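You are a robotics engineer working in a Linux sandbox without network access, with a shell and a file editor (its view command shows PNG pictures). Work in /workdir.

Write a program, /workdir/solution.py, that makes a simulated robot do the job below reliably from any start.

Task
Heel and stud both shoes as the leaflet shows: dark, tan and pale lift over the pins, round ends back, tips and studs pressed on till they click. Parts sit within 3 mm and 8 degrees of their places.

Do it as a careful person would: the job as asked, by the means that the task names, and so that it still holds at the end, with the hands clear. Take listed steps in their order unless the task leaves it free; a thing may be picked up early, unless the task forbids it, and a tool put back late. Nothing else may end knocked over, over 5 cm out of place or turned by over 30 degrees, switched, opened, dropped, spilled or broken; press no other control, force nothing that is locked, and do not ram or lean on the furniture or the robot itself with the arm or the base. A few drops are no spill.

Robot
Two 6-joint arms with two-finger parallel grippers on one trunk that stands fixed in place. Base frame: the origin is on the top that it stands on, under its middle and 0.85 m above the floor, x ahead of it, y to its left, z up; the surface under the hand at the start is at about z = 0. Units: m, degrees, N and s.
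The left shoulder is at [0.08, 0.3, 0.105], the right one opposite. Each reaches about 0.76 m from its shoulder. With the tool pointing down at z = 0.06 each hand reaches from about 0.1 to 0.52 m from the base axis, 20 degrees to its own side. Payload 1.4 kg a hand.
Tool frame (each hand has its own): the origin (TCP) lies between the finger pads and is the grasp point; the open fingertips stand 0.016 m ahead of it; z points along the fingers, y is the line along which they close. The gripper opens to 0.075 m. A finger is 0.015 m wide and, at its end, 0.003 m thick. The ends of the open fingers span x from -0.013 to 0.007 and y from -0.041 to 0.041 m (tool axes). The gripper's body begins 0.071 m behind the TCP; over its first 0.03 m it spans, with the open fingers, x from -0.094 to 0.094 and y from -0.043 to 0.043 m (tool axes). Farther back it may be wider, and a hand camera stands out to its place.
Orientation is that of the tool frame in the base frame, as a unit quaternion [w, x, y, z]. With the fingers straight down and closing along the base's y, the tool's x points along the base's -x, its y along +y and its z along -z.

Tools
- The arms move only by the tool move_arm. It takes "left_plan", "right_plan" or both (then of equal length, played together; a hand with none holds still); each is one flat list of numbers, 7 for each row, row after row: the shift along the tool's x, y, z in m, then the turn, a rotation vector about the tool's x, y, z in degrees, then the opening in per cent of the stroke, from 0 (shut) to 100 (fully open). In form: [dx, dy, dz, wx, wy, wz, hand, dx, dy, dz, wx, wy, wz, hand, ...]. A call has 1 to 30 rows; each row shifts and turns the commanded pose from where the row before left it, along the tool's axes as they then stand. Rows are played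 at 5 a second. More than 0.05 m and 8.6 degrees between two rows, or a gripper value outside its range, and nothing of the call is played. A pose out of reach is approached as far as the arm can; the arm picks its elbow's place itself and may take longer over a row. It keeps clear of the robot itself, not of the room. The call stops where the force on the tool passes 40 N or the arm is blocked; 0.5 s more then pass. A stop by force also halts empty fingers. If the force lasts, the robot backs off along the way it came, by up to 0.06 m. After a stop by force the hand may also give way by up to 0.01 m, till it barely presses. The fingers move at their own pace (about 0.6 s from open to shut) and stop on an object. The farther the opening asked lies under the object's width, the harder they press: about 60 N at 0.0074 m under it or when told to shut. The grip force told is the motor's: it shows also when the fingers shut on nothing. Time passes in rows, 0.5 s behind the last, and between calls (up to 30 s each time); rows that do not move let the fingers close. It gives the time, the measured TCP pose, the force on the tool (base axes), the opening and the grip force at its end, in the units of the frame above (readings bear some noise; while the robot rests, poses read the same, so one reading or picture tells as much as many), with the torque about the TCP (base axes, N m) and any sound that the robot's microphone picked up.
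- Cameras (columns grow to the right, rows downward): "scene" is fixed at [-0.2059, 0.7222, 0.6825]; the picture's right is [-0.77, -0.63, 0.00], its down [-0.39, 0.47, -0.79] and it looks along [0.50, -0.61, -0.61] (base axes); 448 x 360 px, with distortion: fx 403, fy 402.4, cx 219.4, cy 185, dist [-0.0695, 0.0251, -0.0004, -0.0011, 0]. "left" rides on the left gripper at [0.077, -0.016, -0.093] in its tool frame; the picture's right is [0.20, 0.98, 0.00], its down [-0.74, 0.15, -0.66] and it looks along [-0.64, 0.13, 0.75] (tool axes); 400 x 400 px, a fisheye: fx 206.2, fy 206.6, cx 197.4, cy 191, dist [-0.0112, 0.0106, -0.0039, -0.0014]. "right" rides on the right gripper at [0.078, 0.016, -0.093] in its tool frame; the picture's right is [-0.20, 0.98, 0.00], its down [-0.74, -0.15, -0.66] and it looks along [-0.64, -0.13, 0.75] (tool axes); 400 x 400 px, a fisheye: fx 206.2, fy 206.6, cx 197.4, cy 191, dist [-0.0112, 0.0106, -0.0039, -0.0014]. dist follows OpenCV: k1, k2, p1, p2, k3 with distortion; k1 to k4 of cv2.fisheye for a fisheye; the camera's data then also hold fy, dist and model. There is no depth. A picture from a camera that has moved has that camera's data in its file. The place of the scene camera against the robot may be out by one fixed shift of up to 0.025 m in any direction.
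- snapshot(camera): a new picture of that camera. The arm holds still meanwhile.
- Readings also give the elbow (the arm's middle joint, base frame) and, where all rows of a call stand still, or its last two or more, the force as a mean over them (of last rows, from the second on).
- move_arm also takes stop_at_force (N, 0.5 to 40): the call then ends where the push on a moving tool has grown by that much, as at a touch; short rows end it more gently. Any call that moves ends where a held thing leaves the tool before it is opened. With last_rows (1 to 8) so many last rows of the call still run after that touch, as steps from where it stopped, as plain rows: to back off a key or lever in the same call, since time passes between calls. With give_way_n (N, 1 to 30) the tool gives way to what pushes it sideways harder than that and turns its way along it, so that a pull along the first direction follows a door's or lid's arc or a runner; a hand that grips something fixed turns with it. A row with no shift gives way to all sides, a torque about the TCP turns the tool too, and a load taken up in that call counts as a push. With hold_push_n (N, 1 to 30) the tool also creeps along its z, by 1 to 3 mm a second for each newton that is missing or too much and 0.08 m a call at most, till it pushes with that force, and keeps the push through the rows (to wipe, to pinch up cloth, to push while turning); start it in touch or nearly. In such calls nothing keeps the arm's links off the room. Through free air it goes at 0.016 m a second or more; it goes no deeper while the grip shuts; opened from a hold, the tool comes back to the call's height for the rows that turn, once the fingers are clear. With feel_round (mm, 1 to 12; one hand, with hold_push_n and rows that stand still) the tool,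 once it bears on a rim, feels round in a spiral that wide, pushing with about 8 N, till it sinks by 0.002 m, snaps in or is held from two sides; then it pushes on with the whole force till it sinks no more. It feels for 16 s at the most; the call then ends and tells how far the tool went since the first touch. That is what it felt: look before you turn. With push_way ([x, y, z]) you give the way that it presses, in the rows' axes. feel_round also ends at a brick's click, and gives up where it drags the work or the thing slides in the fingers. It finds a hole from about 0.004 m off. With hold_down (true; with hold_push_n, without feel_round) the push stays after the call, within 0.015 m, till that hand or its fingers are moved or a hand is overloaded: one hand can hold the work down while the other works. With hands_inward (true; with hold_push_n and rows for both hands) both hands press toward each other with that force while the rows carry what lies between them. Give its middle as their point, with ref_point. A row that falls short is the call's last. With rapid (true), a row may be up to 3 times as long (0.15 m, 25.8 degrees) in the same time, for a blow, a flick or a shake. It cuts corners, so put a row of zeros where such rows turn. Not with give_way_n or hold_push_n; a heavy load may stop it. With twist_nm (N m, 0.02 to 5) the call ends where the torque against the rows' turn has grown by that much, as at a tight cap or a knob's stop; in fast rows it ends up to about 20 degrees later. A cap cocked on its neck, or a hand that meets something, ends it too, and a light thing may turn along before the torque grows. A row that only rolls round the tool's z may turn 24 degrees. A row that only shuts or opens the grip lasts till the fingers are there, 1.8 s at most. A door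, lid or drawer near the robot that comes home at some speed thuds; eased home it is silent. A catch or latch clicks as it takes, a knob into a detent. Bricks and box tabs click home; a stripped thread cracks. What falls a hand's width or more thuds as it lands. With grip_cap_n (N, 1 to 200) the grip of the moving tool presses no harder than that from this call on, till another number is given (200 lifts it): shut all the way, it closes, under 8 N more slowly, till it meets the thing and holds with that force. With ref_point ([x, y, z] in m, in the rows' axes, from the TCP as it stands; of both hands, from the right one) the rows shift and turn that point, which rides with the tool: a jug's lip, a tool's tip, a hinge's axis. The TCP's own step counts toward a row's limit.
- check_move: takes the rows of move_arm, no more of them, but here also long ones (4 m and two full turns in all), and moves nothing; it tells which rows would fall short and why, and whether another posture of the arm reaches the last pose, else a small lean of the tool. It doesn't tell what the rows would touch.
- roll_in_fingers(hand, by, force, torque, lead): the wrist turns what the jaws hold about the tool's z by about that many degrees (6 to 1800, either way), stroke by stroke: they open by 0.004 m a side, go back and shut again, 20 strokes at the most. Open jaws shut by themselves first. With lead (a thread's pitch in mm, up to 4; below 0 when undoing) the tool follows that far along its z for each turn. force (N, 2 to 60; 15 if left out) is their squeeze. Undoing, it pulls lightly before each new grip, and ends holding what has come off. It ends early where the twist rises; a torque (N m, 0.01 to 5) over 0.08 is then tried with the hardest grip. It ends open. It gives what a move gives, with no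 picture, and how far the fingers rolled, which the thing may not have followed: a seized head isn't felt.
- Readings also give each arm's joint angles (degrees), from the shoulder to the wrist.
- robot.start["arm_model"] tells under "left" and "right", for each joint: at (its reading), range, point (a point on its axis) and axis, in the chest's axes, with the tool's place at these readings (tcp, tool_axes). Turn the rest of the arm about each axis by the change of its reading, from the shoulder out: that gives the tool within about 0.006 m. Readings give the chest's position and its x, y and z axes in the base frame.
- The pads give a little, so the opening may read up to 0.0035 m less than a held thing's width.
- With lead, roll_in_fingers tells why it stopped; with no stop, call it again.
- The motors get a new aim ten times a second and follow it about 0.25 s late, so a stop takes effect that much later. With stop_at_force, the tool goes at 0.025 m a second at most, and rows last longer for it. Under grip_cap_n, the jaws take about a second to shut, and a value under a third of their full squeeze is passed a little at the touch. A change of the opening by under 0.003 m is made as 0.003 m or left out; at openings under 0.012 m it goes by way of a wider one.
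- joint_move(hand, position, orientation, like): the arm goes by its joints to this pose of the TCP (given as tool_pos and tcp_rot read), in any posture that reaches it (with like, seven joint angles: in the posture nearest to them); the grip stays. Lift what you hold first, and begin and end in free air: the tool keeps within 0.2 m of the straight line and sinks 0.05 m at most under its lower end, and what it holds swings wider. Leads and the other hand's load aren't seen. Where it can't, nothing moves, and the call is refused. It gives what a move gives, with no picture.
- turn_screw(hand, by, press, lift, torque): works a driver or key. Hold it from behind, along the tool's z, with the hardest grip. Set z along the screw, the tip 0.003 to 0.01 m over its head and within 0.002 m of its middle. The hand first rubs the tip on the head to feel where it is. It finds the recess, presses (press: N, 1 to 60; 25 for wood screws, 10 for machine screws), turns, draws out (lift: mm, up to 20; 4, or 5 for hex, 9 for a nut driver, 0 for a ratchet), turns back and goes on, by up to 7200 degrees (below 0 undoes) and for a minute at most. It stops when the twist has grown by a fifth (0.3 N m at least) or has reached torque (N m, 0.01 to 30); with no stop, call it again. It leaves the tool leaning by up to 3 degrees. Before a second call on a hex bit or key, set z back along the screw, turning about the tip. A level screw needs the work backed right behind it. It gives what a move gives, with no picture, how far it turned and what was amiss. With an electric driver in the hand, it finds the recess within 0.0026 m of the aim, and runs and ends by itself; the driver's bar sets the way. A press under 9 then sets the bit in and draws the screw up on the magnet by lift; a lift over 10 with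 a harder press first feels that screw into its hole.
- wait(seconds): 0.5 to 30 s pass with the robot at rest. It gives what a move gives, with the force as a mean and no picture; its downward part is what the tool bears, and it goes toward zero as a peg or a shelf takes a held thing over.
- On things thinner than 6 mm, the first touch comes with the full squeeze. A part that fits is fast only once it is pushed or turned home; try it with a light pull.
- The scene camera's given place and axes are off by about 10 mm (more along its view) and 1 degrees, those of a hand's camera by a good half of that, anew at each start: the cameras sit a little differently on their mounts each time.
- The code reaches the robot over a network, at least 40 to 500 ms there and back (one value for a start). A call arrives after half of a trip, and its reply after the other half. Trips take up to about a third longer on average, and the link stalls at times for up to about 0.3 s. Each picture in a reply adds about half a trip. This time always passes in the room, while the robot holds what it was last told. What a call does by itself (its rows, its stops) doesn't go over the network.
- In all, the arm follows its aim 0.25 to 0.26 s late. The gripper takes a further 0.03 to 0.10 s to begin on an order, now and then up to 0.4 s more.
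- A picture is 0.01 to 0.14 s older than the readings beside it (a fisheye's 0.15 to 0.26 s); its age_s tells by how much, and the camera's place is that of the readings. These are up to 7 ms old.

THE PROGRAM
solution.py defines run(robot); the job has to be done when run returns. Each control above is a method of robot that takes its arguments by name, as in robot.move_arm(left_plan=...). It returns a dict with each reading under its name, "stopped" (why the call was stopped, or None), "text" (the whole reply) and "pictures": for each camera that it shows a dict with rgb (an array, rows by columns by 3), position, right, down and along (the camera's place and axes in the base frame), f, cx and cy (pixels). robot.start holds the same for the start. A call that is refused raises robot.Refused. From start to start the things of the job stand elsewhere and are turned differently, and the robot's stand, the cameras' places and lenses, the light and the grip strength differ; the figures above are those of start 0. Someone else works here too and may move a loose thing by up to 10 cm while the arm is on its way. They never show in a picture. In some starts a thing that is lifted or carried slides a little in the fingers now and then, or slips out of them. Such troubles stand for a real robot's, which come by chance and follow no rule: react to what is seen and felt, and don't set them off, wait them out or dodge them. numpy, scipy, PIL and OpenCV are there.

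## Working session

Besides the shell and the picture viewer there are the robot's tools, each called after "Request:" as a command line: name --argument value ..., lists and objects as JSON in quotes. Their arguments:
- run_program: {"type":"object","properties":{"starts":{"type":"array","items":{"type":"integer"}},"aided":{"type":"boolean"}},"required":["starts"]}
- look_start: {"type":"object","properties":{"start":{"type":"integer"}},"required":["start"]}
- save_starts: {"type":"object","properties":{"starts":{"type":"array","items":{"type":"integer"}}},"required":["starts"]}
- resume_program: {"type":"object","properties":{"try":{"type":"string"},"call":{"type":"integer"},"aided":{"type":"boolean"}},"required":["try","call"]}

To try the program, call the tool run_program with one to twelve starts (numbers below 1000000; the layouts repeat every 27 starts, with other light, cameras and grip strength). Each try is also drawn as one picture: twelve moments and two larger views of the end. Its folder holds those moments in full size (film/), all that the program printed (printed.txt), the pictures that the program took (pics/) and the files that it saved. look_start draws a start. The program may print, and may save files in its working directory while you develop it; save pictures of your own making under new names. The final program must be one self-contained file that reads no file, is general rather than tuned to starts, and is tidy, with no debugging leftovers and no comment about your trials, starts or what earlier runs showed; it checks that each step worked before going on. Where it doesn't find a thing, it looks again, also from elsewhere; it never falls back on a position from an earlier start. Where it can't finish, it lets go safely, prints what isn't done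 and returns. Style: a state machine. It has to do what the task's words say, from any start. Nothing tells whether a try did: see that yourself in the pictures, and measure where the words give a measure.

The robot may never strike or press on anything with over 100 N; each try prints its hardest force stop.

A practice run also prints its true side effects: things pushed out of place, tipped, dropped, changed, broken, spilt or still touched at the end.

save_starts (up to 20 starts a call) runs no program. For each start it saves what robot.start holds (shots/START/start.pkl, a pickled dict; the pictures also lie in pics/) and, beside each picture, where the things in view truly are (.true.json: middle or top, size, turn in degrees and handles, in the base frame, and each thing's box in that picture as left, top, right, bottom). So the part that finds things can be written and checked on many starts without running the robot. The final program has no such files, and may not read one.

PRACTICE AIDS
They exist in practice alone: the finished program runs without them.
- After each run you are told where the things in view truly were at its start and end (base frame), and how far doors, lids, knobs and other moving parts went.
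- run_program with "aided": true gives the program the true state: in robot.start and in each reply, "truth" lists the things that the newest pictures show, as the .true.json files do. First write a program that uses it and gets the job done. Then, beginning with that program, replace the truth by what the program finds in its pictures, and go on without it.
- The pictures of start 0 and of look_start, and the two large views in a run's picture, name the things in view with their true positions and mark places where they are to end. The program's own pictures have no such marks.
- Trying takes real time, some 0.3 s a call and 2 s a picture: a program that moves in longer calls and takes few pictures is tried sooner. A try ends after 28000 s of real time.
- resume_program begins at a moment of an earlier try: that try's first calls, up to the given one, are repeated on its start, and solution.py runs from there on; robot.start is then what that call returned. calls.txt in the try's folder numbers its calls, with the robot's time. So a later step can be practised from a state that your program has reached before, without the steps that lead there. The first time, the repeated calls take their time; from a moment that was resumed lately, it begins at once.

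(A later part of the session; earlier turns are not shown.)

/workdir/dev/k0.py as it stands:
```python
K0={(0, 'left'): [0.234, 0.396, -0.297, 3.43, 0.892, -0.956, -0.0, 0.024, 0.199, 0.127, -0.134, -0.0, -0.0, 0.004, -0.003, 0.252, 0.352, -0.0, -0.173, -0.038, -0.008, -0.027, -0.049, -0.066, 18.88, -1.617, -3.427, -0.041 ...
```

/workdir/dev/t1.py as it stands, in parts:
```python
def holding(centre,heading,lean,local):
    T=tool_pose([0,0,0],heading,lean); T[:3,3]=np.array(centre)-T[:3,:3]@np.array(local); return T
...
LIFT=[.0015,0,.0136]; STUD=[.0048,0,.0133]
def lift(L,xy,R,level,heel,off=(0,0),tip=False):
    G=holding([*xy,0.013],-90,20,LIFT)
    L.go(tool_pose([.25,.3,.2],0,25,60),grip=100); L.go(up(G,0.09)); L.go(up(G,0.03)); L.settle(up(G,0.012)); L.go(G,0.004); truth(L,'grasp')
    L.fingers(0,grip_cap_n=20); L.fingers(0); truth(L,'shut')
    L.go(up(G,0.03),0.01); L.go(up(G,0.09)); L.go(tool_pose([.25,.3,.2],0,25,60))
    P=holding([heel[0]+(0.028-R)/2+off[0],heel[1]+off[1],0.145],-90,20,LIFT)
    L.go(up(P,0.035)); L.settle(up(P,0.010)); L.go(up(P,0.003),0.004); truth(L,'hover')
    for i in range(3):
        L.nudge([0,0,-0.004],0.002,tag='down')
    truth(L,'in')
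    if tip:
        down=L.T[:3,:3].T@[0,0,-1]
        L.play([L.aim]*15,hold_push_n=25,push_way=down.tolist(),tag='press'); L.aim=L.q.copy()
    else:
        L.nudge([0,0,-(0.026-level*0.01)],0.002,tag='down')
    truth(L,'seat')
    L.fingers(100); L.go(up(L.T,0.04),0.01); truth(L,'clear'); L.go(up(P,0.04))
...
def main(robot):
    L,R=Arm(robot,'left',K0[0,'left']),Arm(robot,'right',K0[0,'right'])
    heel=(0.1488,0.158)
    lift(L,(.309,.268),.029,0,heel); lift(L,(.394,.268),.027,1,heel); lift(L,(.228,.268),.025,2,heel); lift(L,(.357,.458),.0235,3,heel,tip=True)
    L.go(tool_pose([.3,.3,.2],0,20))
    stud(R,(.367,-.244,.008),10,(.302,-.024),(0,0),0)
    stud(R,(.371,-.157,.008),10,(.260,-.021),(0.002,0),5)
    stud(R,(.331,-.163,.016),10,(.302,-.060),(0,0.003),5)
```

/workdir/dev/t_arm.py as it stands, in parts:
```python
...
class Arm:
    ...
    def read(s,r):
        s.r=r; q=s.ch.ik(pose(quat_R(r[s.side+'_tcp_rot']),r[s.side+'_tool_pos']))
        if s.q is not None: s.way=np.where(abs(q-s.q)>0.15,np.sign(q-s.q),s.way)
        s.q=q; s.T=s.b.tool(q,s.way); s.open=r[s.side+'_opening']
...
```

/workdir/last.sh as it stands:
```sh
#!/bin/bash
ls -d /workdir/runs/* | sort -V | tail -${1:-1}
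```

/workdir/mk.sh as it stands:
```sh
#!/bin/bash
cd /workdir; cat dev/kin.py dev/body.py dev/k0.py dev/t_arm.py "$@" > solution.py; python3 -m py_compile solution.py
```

```bash
cd /workdir && cat $(./last.sh)/verbose.txt | cut -c1-420
```

```text
l 2.6  T [247.8 300.5 199.7] lag [-0.1 -0.3  0.5 -0.9  0.1 -0.6] F [1.5, 0.7, 2.7] open 0.0749 0.1 None [] {}
    err [-2.2  0.5 -0.3] [ 0.3  0.2 -0. ]
l 4.8  T [309.8 271.1 117.6] lag [-0.4  0.8 -0.5 -0.6 -0.6 -0.8] F [-5.0, -2.7, -2.7] open 0.0749 0.0 None [] {}
    err [ 0.8 -0.2  1.4] [ 0.  -0.5  0. ]
l 6.3  T [309.  272.1  53.3] lag [ 0.   0.5  0.2 -0.1 -0.3  0.1] F [-2.9, -2.1, 0.4] open 0.0749 0.1 None [] {}
    err [-0.   0.8 -3. ] [-0.2  0.  -0.4]
l 7.4  T [308.  272.4  37.8] lag [ 0.4  0.7  0.1 -0.1  0.2  0.2] F [0.9, 1.9, 2.5] open 0.0749 0.1 None [] {}
    err [-1.   1.2 -0.4] [0.3 0.1 0.4]
l 8.6  T [308.1 271.1  36.6] lag [ 0.3  0.3 -0.7 -0.2 -0.4 -0.3] F [-2.3, 0.5, -0.9] open 0.0749 0.0 None [] {}
    err [-0.9 -0.2 -1.7] [-0.   0.4 -0.1]
l 9.7  T [310.4 271.1  39.8] lag [ 0.3 -0.2 -0.5  0.  -0.4  0.3] F [2.4, 1.8, 0.3] open 0.0749 0.1 None [] {}
    err [ 1.4 -0.2  1.5] [-0.1 -0.5  0.2]
l 10.8  T [308.5 270.1  37.8] lag [ 0.3  0.4 -0.6  0.4 -0.1 -0.1] F [-3.0, -0.4, -0.5] open 0.0749 0.0 None [] {}
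    err [-0.5 -1.2 -0.5] [-0.4  0.2 -0.3]
l 12.8  T [308.  270.2  27.1] lag [ 0.1  0.6  0.7 -0.8  0.5  0.3] F [1.1, 1.6, 5.7] open 0.0749 0.0 None [] {}
    err [-1.  -1.   0.8] [-0.   0.1 -0.1]
  pic 0 grasp
     [('shoe j', [235, 58, 70], -90.0, 0)]
l 15.3  T [309.7 269.2  26.8] lag [ 0.2  0.5  0.6 -0.3  0.6  0.2] F [1.0, 1.0, 4.7] open 0.0562 16.2 None [] {}
l 16.2  T [309.8 269.2  26.8] lag [ 0.2  0.5  0.7 -0.3  0.6  0.2] F [0.9, 0.3, 4.9] open 0.0562 16.0 None [] {}
  pic 1 shut
     [('shoe j', [235, 58, 70], -90.0, 0)]
l 18.6  T [307.1 271.4  55.4] lag [-0.2 -0.1 -1.1  0.7  0.2 -0.5] F [-0.4, -0.8, -2.3] open 0.0562 16.7 None [] {}
    err [-1.9  0.2 -0.9] [ 0.3 -0.  -0.2]
l 19.9  T [307.3 272.7 114.9] lag [ 0.2 -0.4 -1.1  0.4 -0.5  0. ] F [0.2, -0.7, -2.7] open 0.0562 16.5 None [] {}
    err [-1.7  1.5 -1.4] [ 0.   0.5 -0.1]
l 22.1  T [250.7 299.  206.1] lag [ 0.2 -0.1  0.2  0.2  0.6  0.1] F [1.8, 2.4, 2.4] open 0.0562 16.4 None [] {}
    err [ 0.7 -1.   6.1] [-0.6 -1.1  0.2]
l 24.2  T [147.6 160.1 189.8] lag [-0.4  0.4 -1.   0.8 -0.9 -0.7] F [-0.2, 1.9, -4.3] open 0.0562 16.5 None [] {}
    err [-0.7 -1.1 -3.5] [0.5 0.1 0.3]
l 25.4  T [147.7 160.7 168.3] lag [-1.2 -0.5  0.5 -0.3 -1.2 -1.3] F [0.4, -2.8, 2.5] open 0.0562 17.3 None [] {}
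    err [-0.6 -0.6 -0. ] [ 0.  -0.2  0.3]
l 26.5  T [145.9 161.6 167.5] lag [-0.9 -0.2  0.3  0.5 -0.8 -0.9] F [-1.0, -1.6, 2.2] open 0.0562 16.9 None [] {}
    err [-2.4  0.4 -0.8] [-0.   0.1 -0.2]
l 27.7  T [147.7 161.4 166.7] lag [-0.4  0.4 -0.9  0.5 -0.4 -0.4] F [-2.3, 0.1, -3.9] open 0.0562 17.2 None [] {}
    err [-0.6  0.2 -1.6] [ 0.2  0.5 -0.3]
l 28.8  T [147.2 162.3 167.9] lag [-0.3 -0.4 -0.7  0.4 -0.1 -0.3] F [1.4, 0.2, -2.1] open 0.0562 17.0 None [] {}
    err [-1.1  1.  -0.4] [ 0.4 -0.1  0.3]
l 30.4  T [147.9 161.3 161.9] lag [-0.6 -0.   0.2 -0.4 -0.8 -0.7] F [0.3, -0.6, 2.4] open 0.0562 16.7 None [] {}
    err [-0.4  0.1  0.6] [-0.2 -0.4  0. ]
  pic 2 hover
     [('shoe j', [235, 58, 70], -90.0, 0), ('dark h', [146, 160, 148], -90.0, 0)]
l 32.1 down T [148.2 161.4 157.6] lag [-0.4 -0.   0.2 -0.3 -0.5 -0.4] F [-0.3, -2.2, 2.1] open 0.0562 16.4 None [] {}
l 33.4 down T [148.4 160.7 155. ] lag [-0.3  0.1  0.4 -0.3 -0.4 -0.3] F [0.0, -2.0, 4.4] open 0.0562 16.8 None [] {}
l 34.8 down T [148.4 160.4 151.4] lag [-0.2 -0.   0.5 -0.4 -0.2 -0.2] F [-0.6, -2.0, 2.3] open 0.0562 16.8 None [] {}
  pic 3 in
     [('shoe j', [235, 58, 70], -90.0, 0), ('dark h', [147, 158, 138], -90.0, 1)]
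l 38.7 down T [148.9 160.8 123.6] lag [-0.5 -0.   0.1 -0.1 -0.3 -0.5] F [0.0, -2.3, 4.0] open 0.0562 16.6 None [] {}
  pic 4 seat
     [('shoe j', [235, 58, 70], -90.0, 0), ('dark h', [147, 158, 111], -91.0, 1)]
l 40.2  T [142.2 161.4 124.9] lag [-0.3  0.4  0.3 -1.1  1.5 -0.5] F [-0.5, 0.4, 3.6] open 0.0749 0.1 None [] {}
l 42.1  T [145.7 163.2 163.5] lag [ 0.   0.6 -0.9  0.4  0.5 -0. ] F [-1.6, 1.1, -3.2] open 0.0749 0.1 None [] {}
    err [ 3.5  1.8 -1.4] [ 0.5 -0.9  0.2]
  pic 5 clear
     [('shoe j', [235, 58, 70], -90.0, 0), ('dark h', [147, 158, 110], -91.0, 0)]
l 43.7  T [148.9 161.2 196.7] lag [ 0.7  0.8 -1.4  0.8  0.7  0.7] F [0.7, 1.8, -4.0] open 0.0749 0.1 None [] {}
    err [ 0.6 -0.  -1.6] [-0.1  0.1  0. ]
l 45.8  T [248.  303.3 200.6] lag [ 0.6  0.1  0.5 -0.8  0.9  0.7] F [0.6, -3.2, 1.8] open 0.0749 0.1 None [] {}
    err [-2.   3.3  0.6] [ 0.3 -0.1 -0.3]
l 48.0  T [399.5 269.5 116.5] lag [-0.3  0.3 -0.2  0.2 -0.5 -0.2] F [-5.6, -1.6, -3.0] open 0.0749 0.0 None [] {}
    err [ 5.5 -1.8  0.2] [-0.1 -1.  -0.2]
l 49.3  T [393.2 270.3  57.2] lag [-0.4  0.6  0.5 -0.2 -0.4 -0.2] F [1.3, -1.5, 2.0] open 0.0749 0.1 None [] {}
    err [-0.8 -1.   0.9] [-0.1 -0.1 -0. ]
l 50.5  T [394.6 270.9  38.6] lag [-0.3  0.4  0.8 -0.3 -0.2 -0.2] F [0.6, -1.3, 2.3] open 0.0749 0.1 None [] {}
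    err [ 0.6 -0.4  0.3] [-0.3  0.1  0.2]
l 52.3  T [392.5 272.6  27.2] lag [-0.2  0.5  0.9 -0.9  0.5 -0. ] F [1.0, -0.4, 2.7] open 0.0749 0.0 None [] {}
    err [-1.5  1.4  0.9] [0.  0.3 0.1]
  pic 6 grasp
     [('shoe j', [235, 58, 70], -90.0, 0), ('dark h', [147, 158, 110], -91.0, 0)]
l 55.0  T [394.9 272.7  27. ] lag [-0.1  0.5  0.8 -0.2  0.5  0. ] F [1.2, -0.9, 4.0] open 0.054 17.8 None [] {}
l 55.9  T [394.9 272.7  27. ] lag [-0.1  0.5  0.8 -0.2  0.5  0. ] F [2.2, -0.1, 3.3] open 0.054 17.3 None [] {}
  pic 7 shut
     [('shoe j', [235, 58, 70], -90.0, 0), ('dark h', [147, 158, 110], -91.0, 0)]
l 58.2  T [392.9 272.6  55.2] lag [ 0.5 -0.7 -0.7  0.4  0.5  0.3] F [-0.1, 1.2, -3.0] open 0.054 17.5 None [] {}
    err [-1.1  1.3 -1.1] [0.1 0.4 0.3]
l 59.6  T [393.6 271.  115.7] lag [ 0.3 -0.6 -0.9  0.6  0.3 -0.3] F [2.0, 0.0, -1.6] open 0.054 17.5 None [] {}
    err [-0.4 -0.3 -0.5] [ 0.2 -0.  -0.3]
l 61.7  T [246.6 301.1 197.8] lag [ 0.9 -0.3  0.2  0.1  0.8  0.6] F [1.9, 1.0, 1.8] open 0.054 17.4 None [] {}
    err [-3.4  1.1 -2.2] [-0.2  0.7  0.1]
l 63.9  T [148.7 160.  191.5] lag [-0.   0.3 -0.9  0.5 -0.8  0.1] F [1.0, 1.9, -3.0] open 0.054 17.3 None [] {}
    err [-0.6 -1.2 -1.8] [ 0.4  0.  -0. ]
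l 65.0  T [148.9 161.6 167.7] lag [-0.3 -0.3  0.3 -0.4 -0.7 -0.4] F [0.1, -3.3, 3.4] open 0.054 17.5 None [] {}
    err [-0.4  0.4 -0.6] [-0.1  0.  -0. ]
l 66.4  T [149.6 160.8 161.5] lag [-0.2 -0.4  0.4 -0.3 -0.7 -0.4] F [0.1, -2.3, 1.7] open 0.054 17.3 None [] {}
    err [ 0.3 -0.5  0.2] [-0.1  0.  -0. ]
  pic 8 hover
     [('shoe j', [235, 58, 70], -90.0, 0), ('dark h', [147, 158, 110], -91.0, 0), ('tan he', [148, 157, 148], -90.0, 0)]
l 68.1 down T [149.9 161.3 157.4] lag [-0.5 -0.3  0.4 -0.3 -0.9 -0.6] F [-0.8, -2.6, 2.9] open 0.054 17.2 None [] {}
l 69.4 down T [149.2 161.6 153.4] lag [-0.2 -0.3  0.4 -0.5 -0.7 -0.3] F [0.7, -0.7, 2.6] open 0.054 17.5 None [] {}
l 70.8 down T [148.8 162.2 149.1] lag [-0.3 -0.   0.2 -0.5 -0.8 -0.4] F [0.5, -1.7, 1.7] open 0.054 17.3 None [] {}
  pic 9 in
     [('shoe j', [235, 58, 70], -90.0, 0), ('dark h', [147, 158, 110], -91.0, 0), ('tan he', [148, 158, 136], -90.0, 1)]
l 73.7 down T [148.8 161.8 133.5] lag [-0.5  0.1  0.2 -0.3 -0.9 -0.6] F [0.6, -1.1, 2.2] open 0.054 17.8 None [] {}
  pic 10 seat
     [('shoe j', [235, 58, 70], -90.0, 0), ('dark h', [147, 158, 110], -91.0, 0), ('tan he', [148, 158, 120], -90.0, 0)]
l 75.2  T [148.8 161.7 133.4] lag [-0.3  0.   0.2 -0.4 -0.5 -0.2] F [-1.5, -0.6, 2.5] open 0.0749 0.1 None [] {}
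l 77.2  T [148.5 162.5 172.2] lag [ 0.1  0.5 -0.9  0.4 -0.1 -0. ] F [-0.4, 0.7, -4.8] open 0.0749 0.0 None [] {}
    err [-0.2  0.8 -1.3] [0.1 0.4 0.2]
  pic 11 clear
     [('shoe j', [235, 58, 70], -90.0, 0), ('dark h', [147, 158, 110], -91.0, 0), ('tan he', [148, 158, 120], -90.0, 0)]
l 78.7  T [149.8 161.1 197.4] lag [ 0.6  0.6 -1.1  0.7  0.7  0.5] F [0.5, 2.4, -3.2] open 0.0749 0.0 None [] {}
    err [ 0.5 -0.1 -0.9] [-0.1  0.1  0.2]
l 80.8  T [247.3 300.8 199.6] lag [-0.7  0.1  0.2 -0.8  0.3 -0.6] F [0.4, 0.4, 0.7] open 0.0749 0.0 None [] {}
    err [-2.7  0.8 -0.4] [ 0.3 -0.1 -0.1]
l 83.0  T [226.9 271.9 115.7] lag [-0.1  0.5  0.2  0.2 -0.3 -0.1] F [-0.6, -1.7, -0.3] open 0.0749 0.1 None [] {}
    err [-1.1  0.7 -0.5] [-0.2  0.3  0. ]
l 84.3  T [228.9 272.3  57.2] lag [ 0.6  0.2  0.7 -0.7  0.4  0.6] F [-0.3, 1.0, 3.2] open 0.0749 0.0 None [] {}
    err [0.9 1.  0.9] [0.1 0.1 0.1]
l 85.5  T [226.9 270.5  36.6] lag [ 0.2  0.6  0.1 -0.2 -0.6  0.1] F [0.7, 1.0, 2.4] open 0.0749 0.1 None [] {}
    err [-1.1 -0.7 -1.7] [ 0.  -0.1  0.2]
l 86.6  T [225.1 272.3  35.9] lag [-0.   0.4 -1.   0.3 -0.6 -0.1] F [-2.4, -2.0, -1.7] open 0.0749 0.1 None [] {}
    err [-2.9  1.1 -2.4] [ 0.1  0.7 -0.1]
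l 87.8  T [228.6 271.4  37.2] lag [ 0.5 -0.5 -0.9  0.  -0.3  0.6] F [0.0, 2.5, -2.1] open 0.0749 0.1 None [] {}
    err [ 0.6  0.1 -1.1] [-0.2 -0.3  0.1]
l 88.9  T [228.2 271.6  37.9] lag [ 0.5 -0.3 -0.8  0.8  0.3  0.2] F [-0.5, 1.2, -1.4] open 0.0749 0.0 None [] {}
    err [ 0.2  0.3 -0.4] [ 0.2 -0.2  0.2]
l 90.9  T [229.1 270.5  26.6] lag [ 0.2  0.4  0.4 -0.4 -0.6 -0.3] F [-2.2, 0.4, 4.5] open 0.0749 0.0 None [] {}
    err [ 1.1 -0.7  0.3] [ 0.1 -0.2 -0.5]
  pic 12 grasp
     [('shoe j', [235, 58, 70], -90.0, 0), ('dark h', [147, 158, 110], -91.0, 0), ('tan he', [148, 158, 120], -90.0, 0)]
l 93.8  T [229.  270.4  26.7] lag [ 0.   0.4  0.5 -0.4 -0.7 -0.4] F [-0.6, 0.3, 4.3] open 0.0521 16.5 None [] {}
l 94.7  T [229.  270.4  26.7] lag [ 0.   0.4  0.5 -0.4 -0.7 -0.4] F [-0.2, -0.1, 4.8] open 0.0521 16.9 None [] {}
  pic 13 shut
     [('shoe j', [235, 58, 70], -90.0, 0), ('dark h', [147, 158, 110], -91.0, 0), ('tan he', [148, 158, 120], -90.0, 0)]
l 96.8  T [226.5 271.5  56.4] lag [ 0.3 -0.4 -0.7  0.  -0.2  0.5] F [-0.3, -1.1, -3.1] open 0.0521 16.5 None [] {}
    err [-1.5  0.3  0.2] [-0.5  0.1 -0.2]
l 98.2  T [227.6 272.9 114.4] lag [ 1.1 -0.3 -1.1  0.3  0.7  1.3] F [-0.6, -0.6, -3.6] open 0.0521 16.6 None [] {}
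    err [-0.4  1.6 -1.8] [-0.2  0.  -0. ]
l 100.3  T [250.4 299.8 200. ] lag [ 0.7 -0.1 -1.1 -0.2  0.8  0.9] F [0.8, 0.6, -0.5] open 0.0521 16.7 None [] {}
    err [ 0.4 -0.2 -0. ] [-0.2 -0.3 -0.1]
l 102.5  T [148.9 161.6 194.9] lag [ 0.1  0.3 -0.4 -0.  -0.8  0.1] F [-0.1, 2.2, -2.5] open 0.0521 16.8 None [] {}
    err [-1.4  0.3  1.6] [0.4 0.1 0.1]
l 103.7  T [150.3 162.8 169.4] lag [ 0.3 -0.1  0.6 -0.8 -0.4  0.4] F [2.3, -2.4, 3.8] open 0.0521 16.4 None [] {}
    err [0.  1.6 1.1] [-0.4 -0.1 -0.4]
l 104.8  T [151.2 162.7 166.8] lag [ 0.7  0.9  0.1 -0.6  0.4  0.6] F [0.5, 1.8, 1.8] open 0.0521 16.9 None [] {}
    err [ 0.9  1.4 -1.5] [ 0.  -0.2  0.3]
l 106.0  T [148.  161.8 166. ] lag [ 0.1  0.3 -0.7  0.1 -0.4  0.2] F [0.6, 1.3, -3.4] open 0.0521 16.4 None [] {}
    err [-2.3  0.6 -2.3] [ 0.9  0.8 -0.1]
l 107.1  T [150.8 161.7 170.1] lag [-0.  -0.2 -0.5 -0.6 -0.4 -0. ] F [-1.3, 0.9, -3.5] open 0.0521 17.3 None [] {}
    err [0.5 0.5 1.8] [-0.4 -0.3 -0.2]
l 108.9  T [150.2 163.  160.1] lag [ 0.4  0.1  0.2 -0.6  0.3  0.5] F [2.2, 1.0, 1.3] open 0.0521 16.5 None [] {}
    err [-0.1  1.8 -1.2] [ 0.2 -0.1  0.2]
  pic 14 hover
     [('shoe j', [235, 58, 70], -90.0, 0), ('dark h', [147, 158, 110], -91.0, 0), ('tan he', [148, 158, 120], -90.0, 0), ('pale h', [149, 161, 147], -91.0, 0)]
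l 110.6 down T [149.7 162.7 158. ] lag [ 0.   0.3  0.5 -0.7  0.1  0.2] F [0.3, -1.3, 4.3] open 0.0521 16.8 None [] {}
l 111.9 down T [149.4 162.8 157.8] lag [-0.1  0.7  1.2 -1.2  0.1  0.1] F [0.5, 0.8, 7.6] open 0.0521 17.5 None [] {}
l 113.2 down T [149.3 162.8 157.4] lag [-0.2  1.2  1.7 -1.5 -0.   0. ] F [0.7, 2.5, 10.9] open 0.0521 17.5 None [] {}
  pic 15 in
     [('shoe j', [235, 58, 70], -90.0, 0), ('dark h', [147, 158, 110], -91.0, 0), ('tan he', [148, 158, 120], -90.0, 0), ('pale h', [148, 160, 145], -91.0, 2)]
l 115.0 down T [149.  162.5 155.7] lag [ 0.1  1.7  2.4 -1.9  0.1  0.1] F [-0.7, 2.3, 12.5] open 0.0521 16.9 None [] {}
  pic 16 seat
     [('shoe j', [235, 58, 70], -90.0, 0), ('dark h', [147, 158, 110], -91.0, 0), ('tan he', [148, 158, 120], -90.0, 0), ('pale h', [148, 160, 145], -91.0, 3)]
l 117.1  T [148.9 162.7 157.4] lag [-0.   2.2  2.5 -1.9 -0.1 -0.1] F [-0.7, 1.2, 0.8] open 0.0749 0.1 None [] {}
l 119.2  T [147.9 165.1 193.3] lag [ 0.   0.7 -1.2  0.4 -0.  -0.2] F [-0.7, 0.7, -2.8] open 0.0749 0.0 None [] {}
    err [-1.   2.4 -4.2] [ 0.8  0.3 -0.2]
  pic 17 clear
     [('shoe j', [235, 58, 70], -90.0, 0), ('dark h', [147, 158, 110], -91.0, 0), ('tan he', [148, 158, 120], -90.0, 0), ('pale h', [149, 158, 130], -90.0, 0)]
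l 120.8  T [149.7 161.6 197.1] lag [-0.3  1.  -1.3  0.6 -0.7 -0.2] F [-2.0, 1.2, -3.6] open 0.0749 0.1 None [] {}
    err [-0.6  0.3 -1.2] [ 0.  -0.2 -0.2]
l 122.9  T [248.6 301.7 198.8] lag [ 0.2  0.   0.1 -0.4  0.7  0.3] F [-0.2, -2.2, 2.5] open 0.0749 0.1 None [] {}
    err [-1.4  1.7 -1.2] [ 0.  -0.1 -0.1]
```

```bash
cd /workdir && python3 - <<'EOF'
s=open('dev/t1.py').read()
s=s.replace("def lift(L,xy,R,level,heel,off=(0,0),tip=False):\n    G=holding([*xy,0.013],-90,20,LIFT)","def lift(L,xy,R,level,heel,off=(0,0),tip=False,yaw=-90):\n    G=holding([*xy,0.013],yaw,20,LIFT)")
s=s.replace("lift(L,(.309,.268),.029,0,heel); lift(L,(.394,.268),.027,1,heel); lift(L,(.228,.268),.025,2,heel); lift(L,(.357,.458),.0235,3,heel,tip=True)","lift(L,(.274,.442),.0235,3,heel,tip=True,yaw=44)")
open('dev/t1.py','w').write(s)
EOF
./mk.sh dev/t1.py; tail -3 runs/010_start0/calls.txt
```

```text
89 119.5 s snapshot
90 120.8 s move_arm
91 122.9 s move_arm
```

Request:
resume_program --try "runs/010_start0" --call 91 --aided true

```text
start 0: the program ran to its end; ended at 321 s after 124 calls; force stops 1, the hardest at 40 N; side effects: none; picture: runs/011_start0/film.png
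truly, at the start (base frame, m): shoe jack middle [0.235, 0.058, 0.07], turned -90.0 degrees; dark heel lift middle [0.171, 0.415, 0.01], turned -176.0 degrees; tan heel lift middle [0.268, 0.351, 0.013], turned -106.0 degrees; pale heel lift middle [0.395, 0.363, 0.013], turned -90.0 degrees; dark heel lift middle [0.309, 0.268, 0.013], turned -90.0 degrees; tan heel lift middle [0.394, 0.268, 0.013], turned -90.0 degrees; pale heel lift middle [0.228, 0.268, 0.013], turned -90.0 degrees; rubber heel tip middle [0.274, 0.442, 0.013], turned 44.0 degrees; sole stud middle [0.249, -0.22, 0.016], turned -133.0 degrees; sole stud middle [0.148, -0.218, 0.008], turned 173.0 degrees; sole stud middle [0.371, -0.157, 0.008], turned -109.0 degrees; rubber heel tip middle [0.357, 0.458, 0.013], turned -90.0 degrees; sole stud middle [0.364, -0.321, 0.008], turned 48.0 degrees; sole stud middle [0.367, -0.244, 0.008], turned -81.0 degrees; sole stud middle [0.245, -0.403, 0.008], turned -95.0 degrees; sole stud middle [0.331, -0.163, 0.016], turned 159.0 degrees
truly, at the end (base frame, m): shoe jack middle [0.235, 0.058, 0.07], turned -90.0 degrees; dark heel lift middle [0.171, 0.415, 0.01], turned -176.0 degrees; tan heel lift middle [0.268, 0.351, 0.013], turned -106.0 degrees; pale heel lift middle [0.395, 0.363, 0.013], turned -90.0 degrees; dark heel lift middle [0.147, 0.158, 0.11], turned -91.0 degrees; tan heel lift middle [0.147, 0.158, 0.12], turned -91.0 degrees; pale heel lift middle [0.149, 0.158, 0.13], turned -89.0 degrees; rubber heel tip middle [0.15, 0.161, 0.144], turned -89.0 degrees; sole stud middle [0.248, -0.22, 0.016], turned -132.0 degrees; sole stud middle [0.148, -0.218, 0.008], turned 173.0 degrees; sole stud middle [0.371, -0.157, 0.008],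 turned -109.0 degrees; rubber heel tip middle [0.357, 0.458, 0.013], turned -90.0 degrees; sole stud middle [0.364, -0.321, 0.008], turned 48.0 degrees; sole stud middle [0.245, -0.403, 0.008], turned -95.0 degrees; sole stud middle [0.3, -0.057, 0.142], turned -179.0 degrees; heel board middle [0.31, 0.363, 0.004], turned -90.0 degrees
truly, parts that move: parcel scale tare button slides from 0 (shut) to 2 (open) mm: -0 at the start, -0 to -0 on the way, -0 at the end; label printer power switch turns from -7 (shut) to 7 (open) degrees: -7 at the start, -7 to -7 on the way, -7 at the end
```

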